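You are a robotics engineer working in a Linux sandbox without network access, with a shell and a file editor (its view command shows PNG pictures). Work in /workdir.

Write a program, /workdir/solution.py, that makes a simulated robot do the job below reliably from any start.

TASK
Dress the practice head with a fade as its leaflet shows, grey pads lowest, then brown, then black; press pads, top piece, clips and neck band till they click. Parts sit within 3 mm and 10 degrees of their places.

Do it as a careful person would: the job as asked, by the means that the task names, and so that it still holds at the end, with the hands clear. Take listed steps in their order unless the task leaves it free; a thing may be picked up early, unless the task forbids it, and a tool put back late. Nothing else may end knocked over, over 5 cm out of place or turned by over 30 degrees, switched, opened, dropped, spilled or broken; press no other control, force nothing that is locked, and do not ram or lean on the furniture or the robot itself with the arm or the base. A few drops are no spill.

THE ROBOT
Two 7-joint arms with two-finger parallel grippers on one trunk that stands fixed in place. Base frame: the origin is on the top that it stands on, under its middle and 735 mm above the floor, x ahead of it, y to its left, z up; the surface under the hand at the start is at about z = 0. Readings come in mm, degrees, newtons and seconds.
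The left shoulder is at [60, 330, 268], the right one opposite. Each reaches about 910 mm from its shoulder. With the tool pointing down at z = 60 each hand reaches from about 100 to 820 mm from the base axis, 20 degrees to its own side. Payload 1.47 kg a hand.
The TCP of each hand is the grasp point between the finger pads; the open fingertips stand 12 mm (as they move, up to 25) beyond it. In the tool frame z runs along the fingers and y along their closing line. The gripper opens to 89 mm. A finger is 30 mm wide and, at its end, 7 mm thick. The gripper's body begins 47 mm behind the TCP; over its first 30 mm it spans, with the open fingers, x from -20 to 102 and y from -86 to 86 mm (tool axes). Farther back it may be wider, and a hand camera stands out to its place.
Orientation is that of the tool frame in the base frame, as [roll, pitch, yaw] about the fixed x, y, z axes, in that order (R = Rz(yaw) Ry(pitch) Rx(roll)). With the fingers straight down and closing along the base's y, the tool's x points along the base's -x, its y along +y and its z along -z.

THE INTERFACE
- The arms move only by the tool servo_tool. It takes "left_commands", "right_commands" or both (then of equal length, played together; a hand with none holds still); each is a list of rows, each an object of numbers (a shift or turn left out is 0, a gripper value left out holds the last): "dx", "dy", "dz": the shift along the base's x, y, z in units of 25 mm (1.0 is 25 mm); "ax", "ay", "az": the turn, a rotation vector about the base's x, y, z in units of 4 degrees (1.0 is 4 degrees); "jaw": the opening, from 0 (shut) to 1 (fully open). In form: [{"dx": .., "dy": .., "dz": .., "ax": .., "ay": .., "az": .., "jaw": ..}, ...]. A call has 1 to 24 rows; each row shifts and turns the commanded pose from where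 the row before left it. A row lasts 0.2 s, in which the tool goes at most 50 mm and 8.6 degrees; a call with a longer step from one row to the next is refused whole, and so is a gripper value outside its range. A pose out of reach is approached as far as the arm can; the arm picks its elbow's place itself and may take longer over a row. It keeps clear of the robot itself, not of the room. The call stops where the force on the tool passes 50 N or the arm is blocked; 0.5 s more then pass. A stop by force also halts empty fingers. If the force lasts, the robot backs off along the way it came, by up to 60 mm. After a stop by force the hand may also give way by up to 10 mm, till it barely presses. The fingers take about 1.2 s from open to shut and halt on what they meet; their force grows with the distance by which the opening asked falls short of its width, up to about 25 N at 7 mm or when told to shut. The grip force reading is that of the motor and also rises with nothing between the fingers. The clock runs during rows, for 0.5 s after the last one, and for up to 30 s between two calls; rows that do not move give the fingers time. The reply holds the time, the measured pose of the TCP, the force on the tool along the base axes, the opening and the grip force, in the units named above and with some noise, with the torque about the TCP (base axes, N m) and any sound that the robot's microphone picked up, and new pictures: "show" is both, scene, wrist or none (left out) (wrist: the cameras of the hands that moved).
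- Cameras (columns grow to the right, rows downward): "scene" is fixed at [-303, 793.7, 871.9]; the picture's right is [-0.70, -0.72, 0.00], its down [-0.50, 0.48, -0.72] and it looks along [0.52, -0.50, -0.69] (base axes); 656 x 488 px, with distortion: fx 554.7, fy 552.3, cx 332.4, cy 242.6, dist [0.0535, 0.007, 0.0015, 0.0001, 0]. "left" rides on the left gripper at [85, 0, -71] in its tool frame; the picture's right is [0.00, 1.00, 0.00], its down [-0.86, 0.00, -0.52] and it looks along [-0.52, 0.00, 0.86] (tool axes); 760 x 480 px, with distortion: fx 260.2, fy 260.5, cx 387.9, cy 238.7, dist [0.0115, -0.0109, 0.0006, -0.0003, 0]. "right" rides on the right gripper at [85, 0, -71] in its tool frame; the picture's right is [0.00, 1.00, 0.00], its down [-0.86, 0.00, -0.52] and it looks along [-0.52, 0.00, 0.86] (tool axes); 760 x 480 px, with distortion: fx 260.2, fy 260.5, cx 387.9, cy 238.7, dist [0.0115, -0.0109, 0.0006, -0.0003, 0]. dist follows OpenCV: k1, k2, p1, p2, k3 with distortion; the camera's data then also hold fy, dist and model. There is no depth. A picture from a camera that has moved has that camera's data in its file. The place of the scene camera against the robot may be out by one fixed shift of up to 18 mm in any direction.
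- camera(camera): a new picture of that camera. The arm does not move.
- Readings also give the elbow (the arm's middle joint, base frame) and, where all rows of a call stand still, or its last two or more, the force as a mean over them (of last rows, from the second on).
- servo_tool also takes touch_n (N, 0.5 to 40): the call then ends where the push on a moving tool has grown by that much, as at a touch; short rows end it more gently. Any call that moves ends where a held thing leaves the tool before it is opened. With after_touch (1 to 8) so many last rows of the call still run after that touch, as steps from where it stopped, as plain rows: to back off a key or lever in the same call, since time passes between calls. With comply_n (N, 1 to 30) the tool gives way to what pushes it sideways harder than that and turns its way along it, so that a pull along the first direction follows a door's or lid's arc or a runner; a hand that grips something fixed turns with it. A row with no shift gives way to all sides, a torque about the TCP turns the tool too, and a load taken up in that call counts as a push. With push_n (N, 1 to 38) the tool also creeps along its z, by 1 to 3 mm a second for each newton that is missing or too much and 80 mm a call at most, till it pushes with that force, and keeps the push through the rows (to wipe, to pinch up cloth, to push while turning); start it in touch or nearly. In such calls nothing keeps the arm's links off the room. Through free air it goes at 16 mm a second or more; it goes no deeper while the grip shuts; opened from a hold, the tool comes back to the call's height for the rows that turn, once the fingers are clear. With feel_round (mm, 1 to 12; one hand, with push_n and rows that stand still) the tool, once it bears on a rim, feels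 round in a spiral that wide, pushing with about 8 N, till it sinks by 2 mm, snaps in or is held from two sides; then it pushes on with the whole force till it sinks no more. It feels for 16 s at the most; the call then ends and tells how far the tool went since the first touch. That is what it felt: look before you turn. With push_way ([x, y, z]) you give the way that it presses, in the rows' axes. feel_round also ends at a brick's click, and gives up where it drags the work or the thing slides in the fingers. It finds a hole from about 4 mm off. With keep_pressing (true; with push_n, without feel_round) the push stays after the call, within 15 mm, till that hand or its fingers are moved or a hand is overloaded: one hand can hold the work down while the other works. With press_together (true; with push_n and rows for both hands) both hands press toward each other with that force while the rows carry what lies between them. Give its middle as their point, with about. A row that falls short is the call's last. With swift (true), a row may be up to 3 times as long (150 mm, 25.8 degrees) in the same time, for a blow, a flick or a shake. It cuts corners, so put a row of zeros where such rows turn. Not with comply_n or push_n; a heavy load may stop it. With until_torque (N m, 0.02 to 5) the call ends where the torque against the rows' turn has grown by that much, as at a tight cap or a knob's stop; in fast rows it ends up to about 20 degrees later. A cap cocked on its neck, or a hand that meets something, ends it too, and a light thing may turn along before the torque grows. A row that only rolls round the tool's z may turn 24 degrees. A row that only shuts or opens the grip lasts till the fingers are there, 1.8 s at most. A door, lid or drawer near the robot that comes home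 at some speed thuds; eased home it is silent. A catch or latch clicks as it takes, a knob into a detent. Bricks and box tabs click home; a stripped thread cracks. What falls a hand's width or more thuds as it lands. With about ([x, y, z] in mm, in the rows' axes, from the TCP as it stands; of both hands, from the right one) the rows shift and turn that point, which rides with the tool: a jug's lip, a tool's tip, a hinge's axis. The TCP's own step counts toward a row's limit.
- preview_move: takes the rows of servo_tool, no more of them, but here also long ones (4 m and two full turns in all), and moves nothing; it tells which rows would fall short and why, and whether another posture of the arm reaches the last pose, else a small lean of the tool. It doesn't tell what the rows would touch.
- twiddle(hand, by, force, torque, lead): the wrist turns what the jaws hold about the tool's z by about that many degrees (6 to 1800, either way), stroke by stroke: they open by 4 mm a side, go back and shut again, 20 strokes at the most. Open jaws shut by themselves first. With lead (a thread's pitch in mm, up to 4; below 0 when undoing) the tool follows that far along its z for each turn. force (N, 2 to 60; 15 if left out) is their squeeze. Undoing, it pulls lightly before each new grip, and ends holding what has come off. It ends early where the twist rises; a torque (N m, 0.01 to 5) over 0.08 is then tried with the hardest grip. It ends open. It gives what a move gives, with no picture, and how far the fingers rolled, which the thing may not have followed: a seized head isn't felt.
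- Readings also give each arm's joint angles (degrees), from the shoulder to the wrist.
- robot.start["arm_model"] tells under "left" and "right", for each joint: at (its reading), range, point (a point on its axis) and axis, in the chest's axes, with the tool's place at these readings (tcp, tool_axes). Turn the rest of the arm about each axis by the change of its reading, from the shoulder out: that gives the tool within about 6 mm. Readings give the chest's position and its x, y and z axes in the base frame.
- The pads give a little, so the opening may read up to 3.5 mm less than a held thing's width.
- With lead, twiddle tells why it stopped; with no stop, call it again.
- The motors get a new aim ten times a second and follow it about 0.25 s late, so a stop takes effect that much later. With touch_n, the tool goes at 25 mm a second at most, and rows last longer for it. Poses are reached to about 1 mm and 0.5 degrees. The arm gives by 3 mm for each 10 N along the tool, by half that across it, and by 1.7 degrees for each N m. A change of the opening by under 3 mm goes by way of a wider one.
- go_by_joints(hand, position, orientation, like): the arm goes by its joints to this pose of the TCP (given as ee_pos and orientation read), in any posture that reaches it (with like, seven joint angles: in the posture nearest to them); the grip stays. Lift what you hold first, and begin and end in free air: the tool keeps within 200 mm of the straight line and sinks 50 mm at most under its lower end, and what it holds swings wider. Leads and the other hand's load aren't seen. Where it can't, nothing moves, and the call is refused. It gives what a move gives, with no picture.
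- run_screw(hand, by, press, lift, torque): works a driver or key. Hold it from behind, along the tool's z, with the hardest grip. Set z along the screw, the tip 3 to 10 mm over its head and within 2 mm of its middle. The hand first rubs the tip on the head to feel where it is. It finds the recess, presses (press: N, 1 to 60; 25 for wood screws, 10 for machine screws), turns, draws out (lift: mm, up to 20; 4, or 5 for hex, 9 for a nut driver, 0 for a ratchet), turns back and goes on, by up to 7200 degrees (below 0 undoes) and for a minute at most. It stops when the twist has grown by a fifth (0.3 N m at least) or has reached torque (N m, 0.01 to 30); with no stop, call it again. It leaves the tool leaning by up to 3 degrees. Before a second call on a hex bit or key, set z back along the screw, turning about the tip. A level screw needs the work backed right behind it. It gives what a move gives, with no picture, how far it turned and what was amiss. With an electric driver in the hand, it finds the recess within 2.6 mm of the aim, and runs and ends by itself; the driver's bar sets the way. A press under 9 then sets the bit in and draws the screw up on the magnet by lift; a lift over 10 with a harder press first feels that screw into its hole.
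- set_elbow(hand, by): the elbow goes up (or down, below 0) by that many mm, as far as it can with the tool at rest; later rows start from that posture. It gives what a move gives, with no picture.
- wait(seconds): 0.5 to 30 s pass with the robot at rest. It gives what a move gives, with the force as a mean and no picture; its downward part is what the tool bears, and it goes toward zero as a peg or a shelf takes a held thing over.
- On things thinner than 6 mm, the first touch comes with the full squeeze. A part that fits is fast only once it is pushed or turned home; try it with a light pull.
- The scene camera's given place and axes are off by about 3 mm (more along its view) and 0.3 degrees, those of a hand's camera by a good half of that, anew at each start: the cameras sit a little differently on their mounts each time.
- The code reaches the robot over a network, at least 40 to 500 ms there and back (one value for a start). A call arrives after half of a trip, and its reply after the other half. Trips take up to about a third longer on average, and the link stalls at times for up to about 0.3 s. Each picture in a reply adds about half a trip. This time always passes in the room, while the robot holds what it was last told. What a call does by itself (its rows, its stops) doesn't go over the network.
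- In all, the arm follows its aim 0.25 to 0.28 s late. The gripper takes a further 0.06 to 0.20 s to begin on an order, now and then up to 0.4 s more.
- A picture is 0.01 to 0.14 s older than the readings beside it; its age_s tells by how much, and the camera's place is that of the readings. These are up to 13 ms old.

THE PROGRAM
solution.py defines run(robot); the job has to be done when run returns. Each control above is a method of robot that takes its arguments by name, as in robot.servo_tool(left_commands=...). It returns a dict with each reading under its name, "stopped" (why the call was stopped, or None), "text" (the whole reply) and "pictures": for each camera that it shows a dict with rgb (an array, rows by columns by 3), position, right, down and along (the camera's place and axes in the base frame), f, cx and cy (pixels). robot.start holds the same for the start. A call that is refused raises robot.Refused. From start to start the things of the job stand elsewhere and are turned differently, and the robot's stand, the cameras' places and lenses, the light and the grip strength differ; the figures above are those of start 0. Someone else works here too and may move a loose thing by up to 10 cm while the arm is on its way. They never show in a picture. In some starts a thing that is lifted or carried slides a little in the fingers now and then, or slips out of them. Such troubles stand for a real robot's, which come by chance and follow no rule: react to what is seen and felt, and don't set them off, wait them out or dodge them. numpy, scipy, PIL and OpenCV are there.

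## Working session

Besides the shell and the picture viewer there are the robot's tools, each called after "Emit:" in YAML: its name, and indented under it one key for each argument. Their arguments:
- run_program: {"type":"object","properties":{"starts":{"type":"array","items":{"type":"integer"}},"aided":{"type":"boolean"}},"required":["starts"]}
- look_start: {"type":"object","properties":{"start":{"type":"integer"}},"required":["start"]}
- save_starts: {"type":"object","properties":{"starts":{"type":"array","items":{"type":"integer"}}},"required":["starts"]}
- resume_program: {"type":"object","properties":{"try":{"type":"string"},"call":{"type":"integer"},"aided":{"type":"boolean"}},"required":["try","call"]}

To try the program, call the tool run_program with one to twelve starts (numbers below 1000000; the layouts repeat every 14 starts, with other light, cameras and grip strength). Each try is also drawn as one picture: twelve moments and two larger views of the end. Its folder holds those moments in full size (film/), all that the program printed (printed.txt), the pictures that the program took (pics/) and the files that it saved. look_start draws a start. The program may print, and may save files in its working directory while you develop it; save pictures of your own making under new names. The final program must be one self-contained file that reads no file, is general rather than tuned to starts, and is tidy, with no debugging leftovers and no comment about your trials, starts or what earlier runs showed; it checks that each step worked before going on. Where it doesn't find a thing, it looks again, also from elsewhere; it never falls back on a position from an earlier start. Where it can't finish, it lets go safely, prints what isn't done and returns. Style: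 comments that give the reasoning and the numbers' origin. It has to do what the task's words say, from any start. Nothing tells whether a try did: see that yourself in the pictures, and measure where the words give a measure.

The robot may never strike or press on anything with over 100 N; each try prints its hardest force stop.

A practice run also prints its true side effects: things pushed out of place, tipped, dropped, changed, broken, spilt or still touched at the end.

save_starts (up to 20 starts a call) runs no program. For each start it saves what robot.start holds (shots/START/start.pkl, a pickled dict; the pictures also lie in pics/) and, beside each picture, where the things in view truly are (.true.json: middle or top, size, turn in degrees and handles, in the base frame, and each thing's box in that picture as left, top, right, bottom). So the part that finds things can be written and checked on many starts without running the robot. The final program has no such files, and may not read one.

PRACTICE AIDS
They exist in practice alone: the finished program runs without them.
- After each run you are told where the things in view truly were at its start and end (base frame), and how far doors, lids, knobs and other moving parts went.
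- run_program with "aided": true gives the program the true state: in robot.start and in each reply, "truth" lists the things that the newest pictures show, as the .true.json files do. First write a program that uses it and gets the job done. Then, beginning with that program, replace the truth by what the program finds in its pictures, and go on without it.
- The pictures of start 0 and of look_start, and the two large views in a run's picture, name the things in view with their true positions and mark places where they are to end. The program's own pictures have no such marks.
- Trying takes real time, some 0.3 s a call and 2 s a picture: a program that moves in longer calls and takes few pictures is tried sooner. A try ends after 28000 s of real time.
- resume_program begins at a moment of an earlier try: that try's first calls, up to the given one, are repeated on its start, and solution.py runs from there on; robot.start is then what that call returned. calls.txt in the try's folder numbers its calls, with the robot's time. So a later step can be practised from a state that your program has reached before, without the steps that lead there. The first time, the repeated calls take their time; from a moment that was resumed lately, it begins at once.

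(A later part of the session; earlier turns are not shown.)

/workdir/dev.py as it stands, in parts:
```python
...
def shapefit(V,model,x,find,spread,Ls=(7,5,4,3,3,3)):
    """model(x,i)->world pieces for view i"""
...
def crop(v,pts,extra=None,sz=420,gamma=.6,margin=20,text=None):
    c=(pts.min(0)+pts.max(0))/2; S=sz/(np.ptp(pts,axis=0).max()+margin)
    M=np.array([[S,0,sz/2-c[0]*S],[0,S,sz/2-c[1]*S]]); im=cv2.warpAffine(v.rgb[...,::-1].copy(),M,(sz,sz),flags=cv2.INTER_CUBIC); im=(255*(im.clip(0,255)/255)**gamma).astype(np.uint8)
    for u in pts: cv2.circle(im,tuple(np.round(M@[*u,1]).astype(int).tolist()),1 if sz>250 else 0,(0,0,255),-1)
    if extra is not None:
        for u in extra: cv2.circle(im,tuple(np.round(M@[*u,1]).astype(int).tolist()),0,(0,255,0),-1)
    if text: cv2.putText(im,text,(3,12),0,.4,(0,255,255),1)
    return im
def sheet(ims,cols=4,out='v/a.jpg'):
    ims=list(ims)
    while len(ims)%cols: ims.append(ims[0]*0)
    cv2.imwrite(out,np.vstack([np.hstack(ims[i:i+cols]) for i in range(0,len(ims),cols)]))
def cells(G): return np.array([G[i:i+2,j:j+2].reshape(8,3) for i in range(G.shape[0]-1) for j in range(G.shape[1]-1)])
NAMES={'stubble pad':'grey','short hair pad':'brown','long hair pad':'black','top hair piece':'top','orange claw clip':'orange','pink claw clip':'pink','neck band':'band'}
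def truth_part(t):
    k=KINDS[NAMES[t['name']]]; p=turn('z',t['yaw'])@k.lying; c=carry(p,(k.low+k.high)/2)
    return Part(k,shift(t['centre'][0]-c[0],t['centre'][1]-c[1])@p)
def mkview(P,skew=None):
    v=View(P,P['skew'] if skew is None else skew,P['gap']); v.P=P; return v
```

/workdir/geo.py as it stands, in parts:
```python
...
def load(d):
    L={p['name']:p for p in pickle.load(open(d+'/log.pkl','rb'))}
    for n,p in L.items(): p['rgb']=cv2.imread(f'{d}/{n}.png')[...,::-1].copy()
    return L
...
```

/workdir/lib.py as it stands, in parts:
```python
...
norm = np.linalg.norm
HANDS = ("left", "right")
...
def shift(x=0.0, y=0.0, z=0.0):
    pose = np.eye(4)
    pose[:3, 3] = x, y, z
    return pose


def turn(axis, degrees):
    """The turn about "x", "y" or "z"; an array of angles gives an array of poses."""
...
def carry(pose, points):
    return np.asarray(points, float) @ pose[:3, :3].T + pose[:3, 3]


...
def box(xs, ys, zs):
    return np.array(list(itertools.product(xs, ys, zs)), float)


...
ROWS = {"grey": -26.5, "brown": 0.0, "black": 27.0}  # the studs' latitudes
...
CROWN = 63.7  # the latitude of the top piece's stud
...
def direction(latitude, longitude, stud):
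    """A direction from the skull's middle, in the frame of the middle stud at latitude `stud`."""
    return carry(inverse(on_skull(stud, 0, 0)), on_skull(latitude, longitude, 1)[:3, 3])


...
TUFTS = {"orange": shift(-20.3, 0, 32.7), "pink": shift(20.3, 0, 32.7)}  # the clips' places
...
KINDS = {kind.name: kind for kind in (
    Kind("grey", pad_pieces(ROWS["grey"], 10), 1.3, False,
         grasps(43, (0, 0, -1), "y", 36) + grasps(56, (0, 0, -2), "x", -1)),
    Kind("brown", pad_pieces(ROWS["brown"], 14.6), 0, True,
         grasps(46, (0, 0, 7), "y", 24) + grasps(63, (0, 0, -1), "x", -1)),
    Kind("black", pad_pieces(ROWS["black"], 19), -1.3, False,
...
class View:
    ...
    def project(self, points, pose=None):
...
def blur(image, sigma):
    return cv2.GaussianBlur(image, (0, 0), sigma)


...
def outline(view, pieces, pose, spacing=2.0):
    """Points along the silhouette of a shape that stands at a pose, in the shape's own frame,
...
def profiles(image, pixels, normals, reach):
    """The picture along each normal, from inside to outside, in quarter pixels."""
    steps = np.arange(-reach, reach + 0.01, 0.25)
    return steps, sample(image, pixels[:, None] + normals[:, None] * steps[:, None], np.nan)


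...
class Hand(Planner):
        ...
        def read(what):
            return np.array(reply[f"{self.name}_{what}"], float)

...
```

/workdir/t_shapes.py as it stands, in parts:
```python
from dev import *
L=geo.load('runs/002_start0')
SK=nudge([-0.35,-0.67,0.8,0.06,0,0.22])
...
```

```bash
cd /workdir && cat > t.py <<'E'
from dev import *
import sys
L=geo.load('runs/009_start0'); L2=geo.load('runs/002_start0')
SK={h:L[[n for n in L if L[n]['hand']==h][-1]]['skew'] for h in HANDS}
TH,FR=float(sys.argv[1]),float(sys.argv[2])
def find(v,uv,n,R):
    if not hasattr(v,'G'):
        b=blur(np.log(v.rgb+12),.5); b=b@np.array([[1/3,.7,.5],[1/3,0,-1],[1/3,-.7,.5]],np.float32)
        v.G=np.sqrt((cv2.Sobel(b,-1,1,0,ksize=1)**2+cv2.Sobel(b,-1,0,1,ksize=1)**2).sum(2))/2
    steps,g=profiles(v.G,uv,n,R+1.5); g=gaussian_filter1d(g,1.5,axis=1,mode='nearest')
    jump=g[:,1:-8]-g[:,9:]   # above what is 2 px farther out
    pk=(g[:,1:-8]>=g[:,:-9])&(g[:,1:-8]>g[:,2:-7])&(jump>np.maximum(TH,FR*jump.max(1))[:,None])
    return np.where(pk.any(1),steps[1:-8][::-1][pk[:,::-1].argmax(1)],np.nan)
def padp(row,p,w):
    he,ha,t,ri,ins=p
    c=np.array([[direction(row+a*he,b*ha,row) for b in(-1,1)] for a in(-1,1)]); c=np.linspace(c[0],c[1],5); D=np.linspace(c[:,0],c[:,1],7,axis=1); D/=norm(D,axis=-1,keepdims=True)
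    D2=D*[1-ins/32,1-ins/23,1]; D2/=norm(D2,axis=-1,keepdims=True)
    return cells(np.stack([D*(89+ri),D2*(89+t)],2)-[0,0,89])
ims=[]
for name,t0,w,c2 in (('grey',10,43,[247,390]),('brown',14.7,47,[373,-22]),('black',19,49,[335,421])):
    V=[mkview(L[n]) for n in L if name+'_pre' in n]+[mkview(L2[f'{name}_{i}'],SK[L2[f'{name}_{i}']['hand']]) for i in range(4)]
    T=[]
    for v in V:
        c=c2 if 'skew' not in v.P else carry(v.tool,[0,0,110])[:2]
        T.append(min((t for t in v.P['truth'] if NAMES.get(t['name'])==name),key=lambda t:norm(np.subtract(t['centre'][:2],c))))
    keys=sorted({tuple(t['centre']) for t in T}); idx=[keys.index(tuple(t['centre'])) for t in T]
    def model(x,i):
        S=padp(ROWS[name],x[:5],w); lo,hi=S.min((0,1)),S.max((0,1)); S=carry(turn('x',x[5]),S-(lo+hi)/2); S[...,2]-=S[...,2].min(); d=x[6+3*idx[i]:][:3]
        return carry(shift(*(T[i]['centre'][:2]+d[:2]))@turn('z',T[i]['yaw']+d[2]),S)
    x,O=shapefit(V,model,[12.6,18.1,t0,1.5,0,0]+[0]*3*len(keys),find,[1,1,2,.3,1,2]+[1,1,1]*len(keys),(4,3,2.5,2.5))
    print(np.ptp(padp(ROWS[name],x[:5],w).reshape(-1,3),axis=0),T[0]['size'])
    for i,v,g,ok,q,n in [O[j] for j in (0,1,-4,-3,-1)]: ims.append(crop(v,v.project(g(model(x,i))),q[ok],300))
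def top(p):
    lat,lon,t,fx,fy,mid,latm,fm,ins,sb=p
    corners=np.array([direction(a,b,CROWN) for a,b in ((lat,lon),(latm,mid),(latm,-mid),(lat,-lon))])
    B=np.array([np.interp(np.linspace(0,3,10),range(4),c) for c in corners.T]).T; u=np.linspace(-1,1,10)
    F=np.c_[u*fx,fy+fm*(1-u*u),np.full(10,np.sqrt(1e4-fx*fx-fy*fy))]/100
    D=np.linspace(B,F,8); D[...,0]*=1+sb/50*(1-np.linspace(-1,1,8)**2)[:,None]; D/=norm(D,axis=-1,keepdims=True)
    D2=D+np.array([0,.16,1])*ins/55; D2/=norm(D2,axis=-1,keepdims=True)
    return np.concatenate([cells(np.stack([D*90.5,D2*(89+t)],2)-[0,0,89]),[carry(tuft, box((-5, 5), (-16, 16), (-22, 0))) for tuft in TUFTS.values()]])
V=[mkview(L['09top_pre'])]+[mkview(L2[f'top_{i}'],SK['left']) for i in range(4)]
def model(x,i): return carry(shift(493,365,24)@turn('z',-105+x[3])@turn('x',x[4])@shift(*(x[:3]-[0,17.4,4.6])),top(x[5:]))
x,O=shapefit(V,model,[0,0,0,0,6,41.5,56.4,15,35,62,18.8,41.5,0,0,0],find,[.5,.5,.5,1,.4,2,2,3,3,3,2,2,2,2,2],(5,4,3,3,2.5))
S=top(x[5:]).reshape(-1,3); print(np.ptp(S,axis=0),model(x,0).reshape(-1,3).min(0),(S.min(0)+S.max(0))/2)
for i,v,g,ok,q,n in O: ims.append(crop(v,v.project(g(model(x,i))),q[ok],300))
sheet(ims,5)
E
python t.py .02 .3; cp t.py t_shapes.py
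```

```text
[12.36 17.63  9.33  1.45  0.99  1.68 -0.94  0.31 -0.4  -0.46 -0.37  0.14 -0.68 -0.69 -0.05] med 0.28
[56.22 41.46 13.65] [60.0, 43.0, 15.0]
[12.1  17.59 14.26  1.46  0.45 -0.06 -0.11  0.12 -0.11 -0.15 -0.09 -0.18] med 0.5
[61.62 44.45 18.95] [64.0, 47.0, 20.0]
[13.74 17.92 17.08  1.45  1.38 -1.36  2.53  0.44 -0.81  0.28  0.67 -1.2   0.71 -0.41 -0.49] med 0.51
[61.19 48.81 22.  ] [64.0, 49.0, 24.0]
[-0.39  0.04 -0.88 -0.58  7.72 40.95 55.8  14.25 33.27 57.14 24.65 41.9  -0.29  0.14  2.42] med 0.75
[128.74  95.62  53.81] [437.67 308.42  -3.49] [ 0.  14.4  5.8]
```

View /workdir/v/a.jpg

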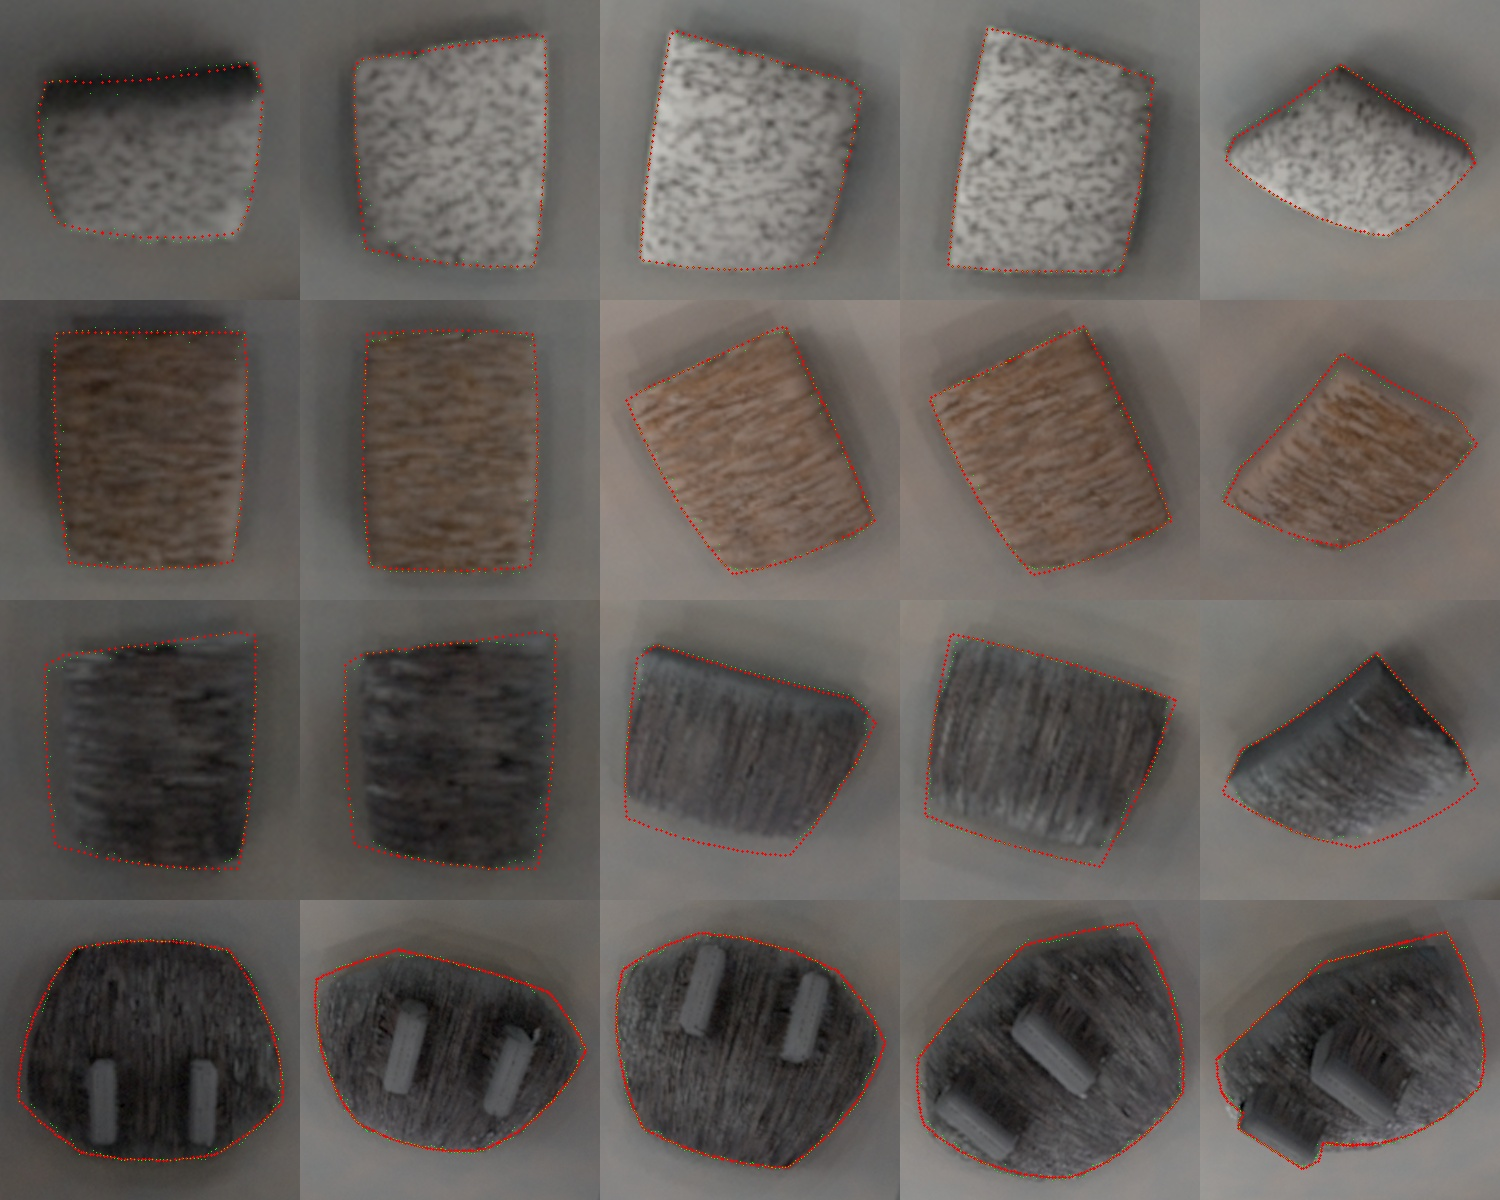

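```bash
cd /workdir && cat > t2.py <<'E'
from dev import *
L=geo.load('runs/009_start0'); ims=[]
for n in ('06black_held','07black_held','07black_over','08black_held','03brown_held','01grey_held','09top_held','09top_over'):
    v=mkview(L[n]); k=KINDS[re.findall('[a-z]+',n)[0]]; pose=v.tool@L[n]['held']@shift(0,{'black':-2,'grey':2,'brown':0,'top':-5}[k.name],-1)
    p,nn=outline(v,k.pieces,pose,5); im=crop(v,v.project(carry(pose,p)),None,420,.5); ims.append(cv2.convertScaleAbs(im,alpha=2,beta=-110))
sheet(ims)
E
python t2.py
```

```text
(no output)
```

View /workdir/v/a.jpg

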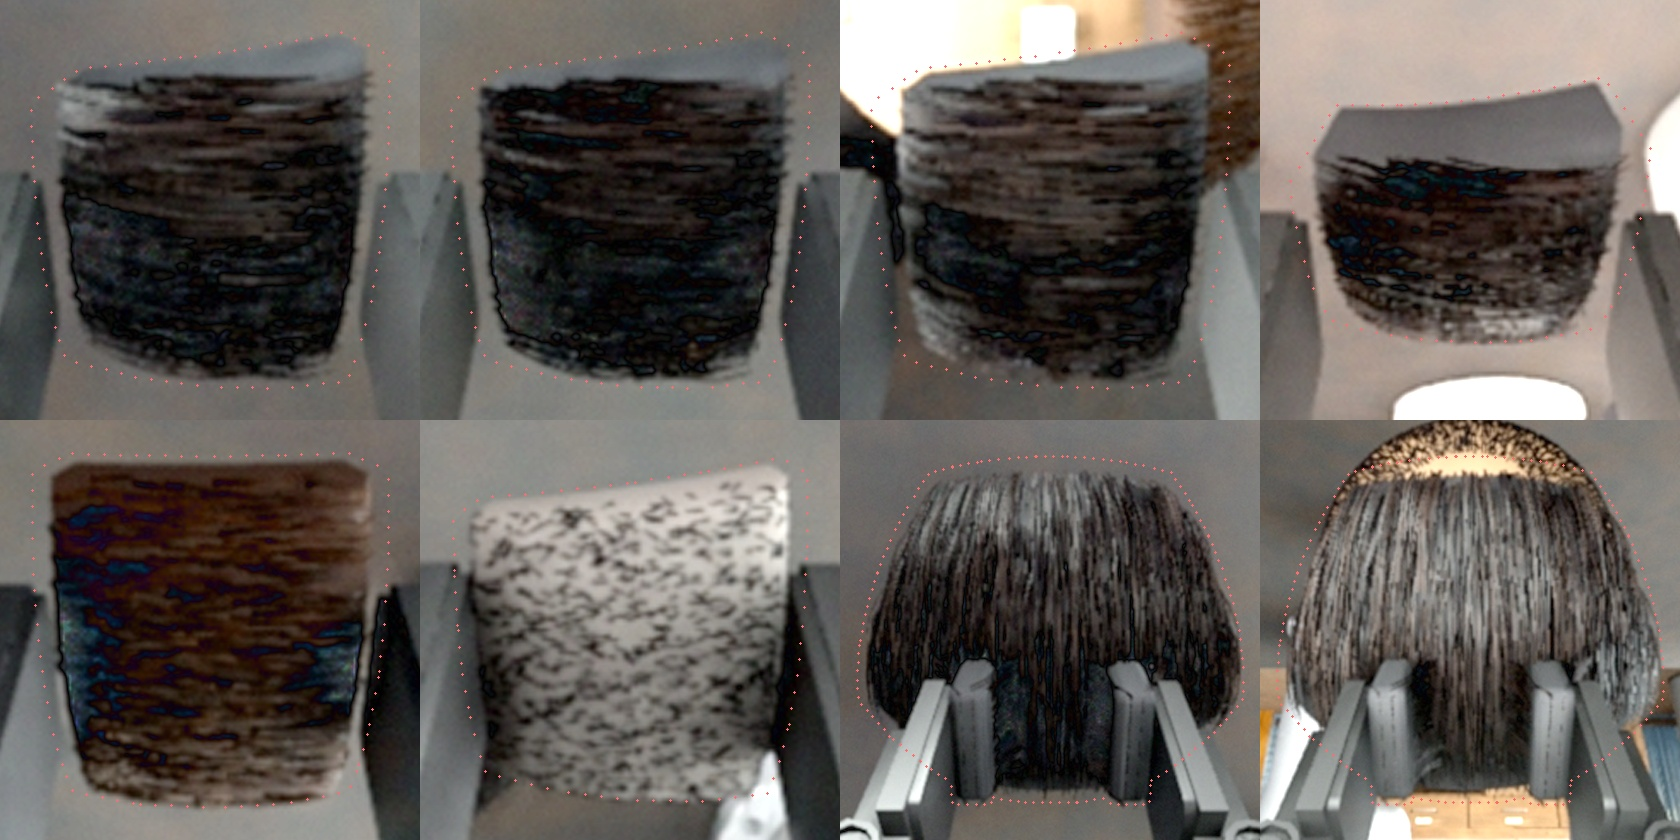

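```bash
cd /workdir && python - <<'E'
s=open('t_shapes.py').read()
i=s.index('def padp')
s=s[:i]+'''def padp(row,p):
    he,ha,t,sx,sy,dome=p
    c=np.array([[direction(row+a*he,b*ha,row) for b in(-1,1)] for a in(-1,1)]); c=np.linspace(c[0],c[1],5); D=np.linspace(c[:,0],c[:,1],7,axis=1); D/=norm(D,axis=-1,keepdims=True)
    I=D*90.5-[0,0,89]
    return cells(np.stack([I,I*[1+sx/30,1+sy/21,1+dome/7]+[0,0,t]],2))
ims=[]
for name,t0,dy,c2 in (('grey',8,2,[247,390]),('brown',13,0,[373,-22]),('black',17,-2,[335,421])):
    V=[mkview(L[n]) for n in L if name+'_pre' in n]+[mkview(L2[f'{name}_{i}'],SK[L2[f'{name}_{i}']['hand']]) for i in range(4)]
    T=[]
    for v in V:
        c=c2 if 'skew' not in v.P else carry(v.tool,[0,0,110])[:2]
        T.append(truth_part(min((t for t in v.P['truth'] if NAMES.get(t['name'])==name),key=lambda t:norm(np.subtract(t['centre'][:2],c)))).pose)
    for n in L:
        if name+'_held' in n: V.append(mkview(L[n])); T.append(V[-1].tool@L[n]['held']@shift(0,dy,-1.2))
    keys=sorted({tuple(t[:3,3]) for t in T}); idx=[keys.index(tuple(t[:3,3])) for t in T]
    def model(x,i):
        d=x[6+3*idx[i]:][:3]
        return carry(T[i]@shift(*d[:2])@turn('z',d[2]),padp(ROWS[name],x[:6]))
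    x,O=shapefit(V,model,[12.8,18.1,t0,1,.5,0]+[0]*3*len(keys),find,[1,1,2,2,2,2]+[.6,.6,.6]*len(keys),(4,3,2.5,2.5))
    print(np.ptp(padp(ROWS[name],x[:6]).reshape(-1,3),axis=0))
    for i,v,g,ok,q,n in [O[j] for j in (0,1,-5,-4,-2,-1)]: ims.append(crop(v,v.project(g(model(x,i))),q[ok],270))
def top(p):
    lat,lon,t,fx,fy,mid,latm,fm,sb,sx,sy,dome,oy=p
    corners=np.array([direction(a,b,CROWN) for a,b in ((lat,lon),(latm,mid),(latm,-mid),(lat,-lon))])
    B=np.array([np.interp(np.linspace(0,3,10),range(4),c) for c in corners.T]).T; u=np.linspace(-1,1,10)
    F=np.c_[u*fx,fy+fm*(1-u*u),np.full(10,np.sqrt(1e4-fx*fx-fy*fy))]/100
    D=np.linspace(B,F,8); D[...,0]*=1+sb/50*(1-np.linspace(-1,1,8)**2)[:,None]; D/=norm(D,axis=-1,keepdims=True)
    I=D*90.5-[0,0,89]
    return np.concatenate([cells(np.stack([I,I*[1+sx/60,1+sy/50,1+dome/20]+[0,oy,t]],2)),[carry(tuft, box((-4.5, 4.5), (-16, 16), (-22, -1))) for tuft in TUFTS.values()]])
V=[mkview(L['09top_pre'])]+[mkview(L2[f'top_{i}'],SK['left']) for i in range(4)]+[mkview(L['09top_held'])]
def model(x,i): return carry(shift(493,365,24)@turn('z',-105+x[3])@turn('x',x[4])@shift(*(x[:3]-[0,17.4,4.6])) if i<5 else V[5].tool@V[5].P['held']@shift(0,-4.8,-.9),top(x[5:]))
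x,O=shapefit(V,model,[0,0,0,0,6,41.5,56.4,13,35,60,18.8,41.5,0,0,6,3,0,0],find,[.5,.5,.3,1,.3,2,2,3,3,3,2,2,0,0,3,3,3,0],(6,5,4,3,3,2.5))
S=top(x[5:]).reshape(-1,3); print(np.ptp(S,axis=0),model(x,0).reshape(-1,3).min(0),(S.min(0)+S.max(0))/2)
for i,v,g,ok,q,n in O:
    ims.append(crop(v,np.r_[v.project(g(model(x,i)))[::2],v.project(model(x,i)[-2:,1::2].reshape(-1,3))],q[ok],270))
sheet(ims,6)
'''
open('t_shapes.py','w').write(s)
E
python t_shapes.py .03 .3
```

```text
[12.44 18.06  9.53  0.97  0.57  2.94  0.15 -0.93 -0.49 -2.45 -0.01 -0.02  0.46  0.36  0.14  0.78 -0.07  0.05 -0.27 -0.28  0.24 -0.12 -1.03 -0.1 ] med 0.48
[56.18 41.17 16.12]
[13.21 17.75 13.2   2.77  0.3   0.65  0.37 -0.27 -0.27 -0.13  0.01 -0.39 -0.89 -0.31  0.41  0.03 -0.04  0.25] med 0.47
[60.28 43.93 19.93]
[12.45 17.92 14.99  4.56  1.46  0.38  0.04  0.23  0.04 -0.69  0.3  -0.14 -0.35  0.04 -0.8  -0.17 -0.4  -0.56  0.07 -1.59 -0.4  -0.37 -0.06 -0.88] med 0.52
[62.12 42.86 20.97]
[ 0.33 -0.35 -0.48 -0.07  6.44 42.84 55.91  9.45 35.69 59.21 17.89 42.73  0.    0.    6.72  4.74 -4.32 -0.  ] med 0.73
[122.23  95.81  55.31] [439.01 310.82  -0.97] [ 0.   14.84  4.04]
```

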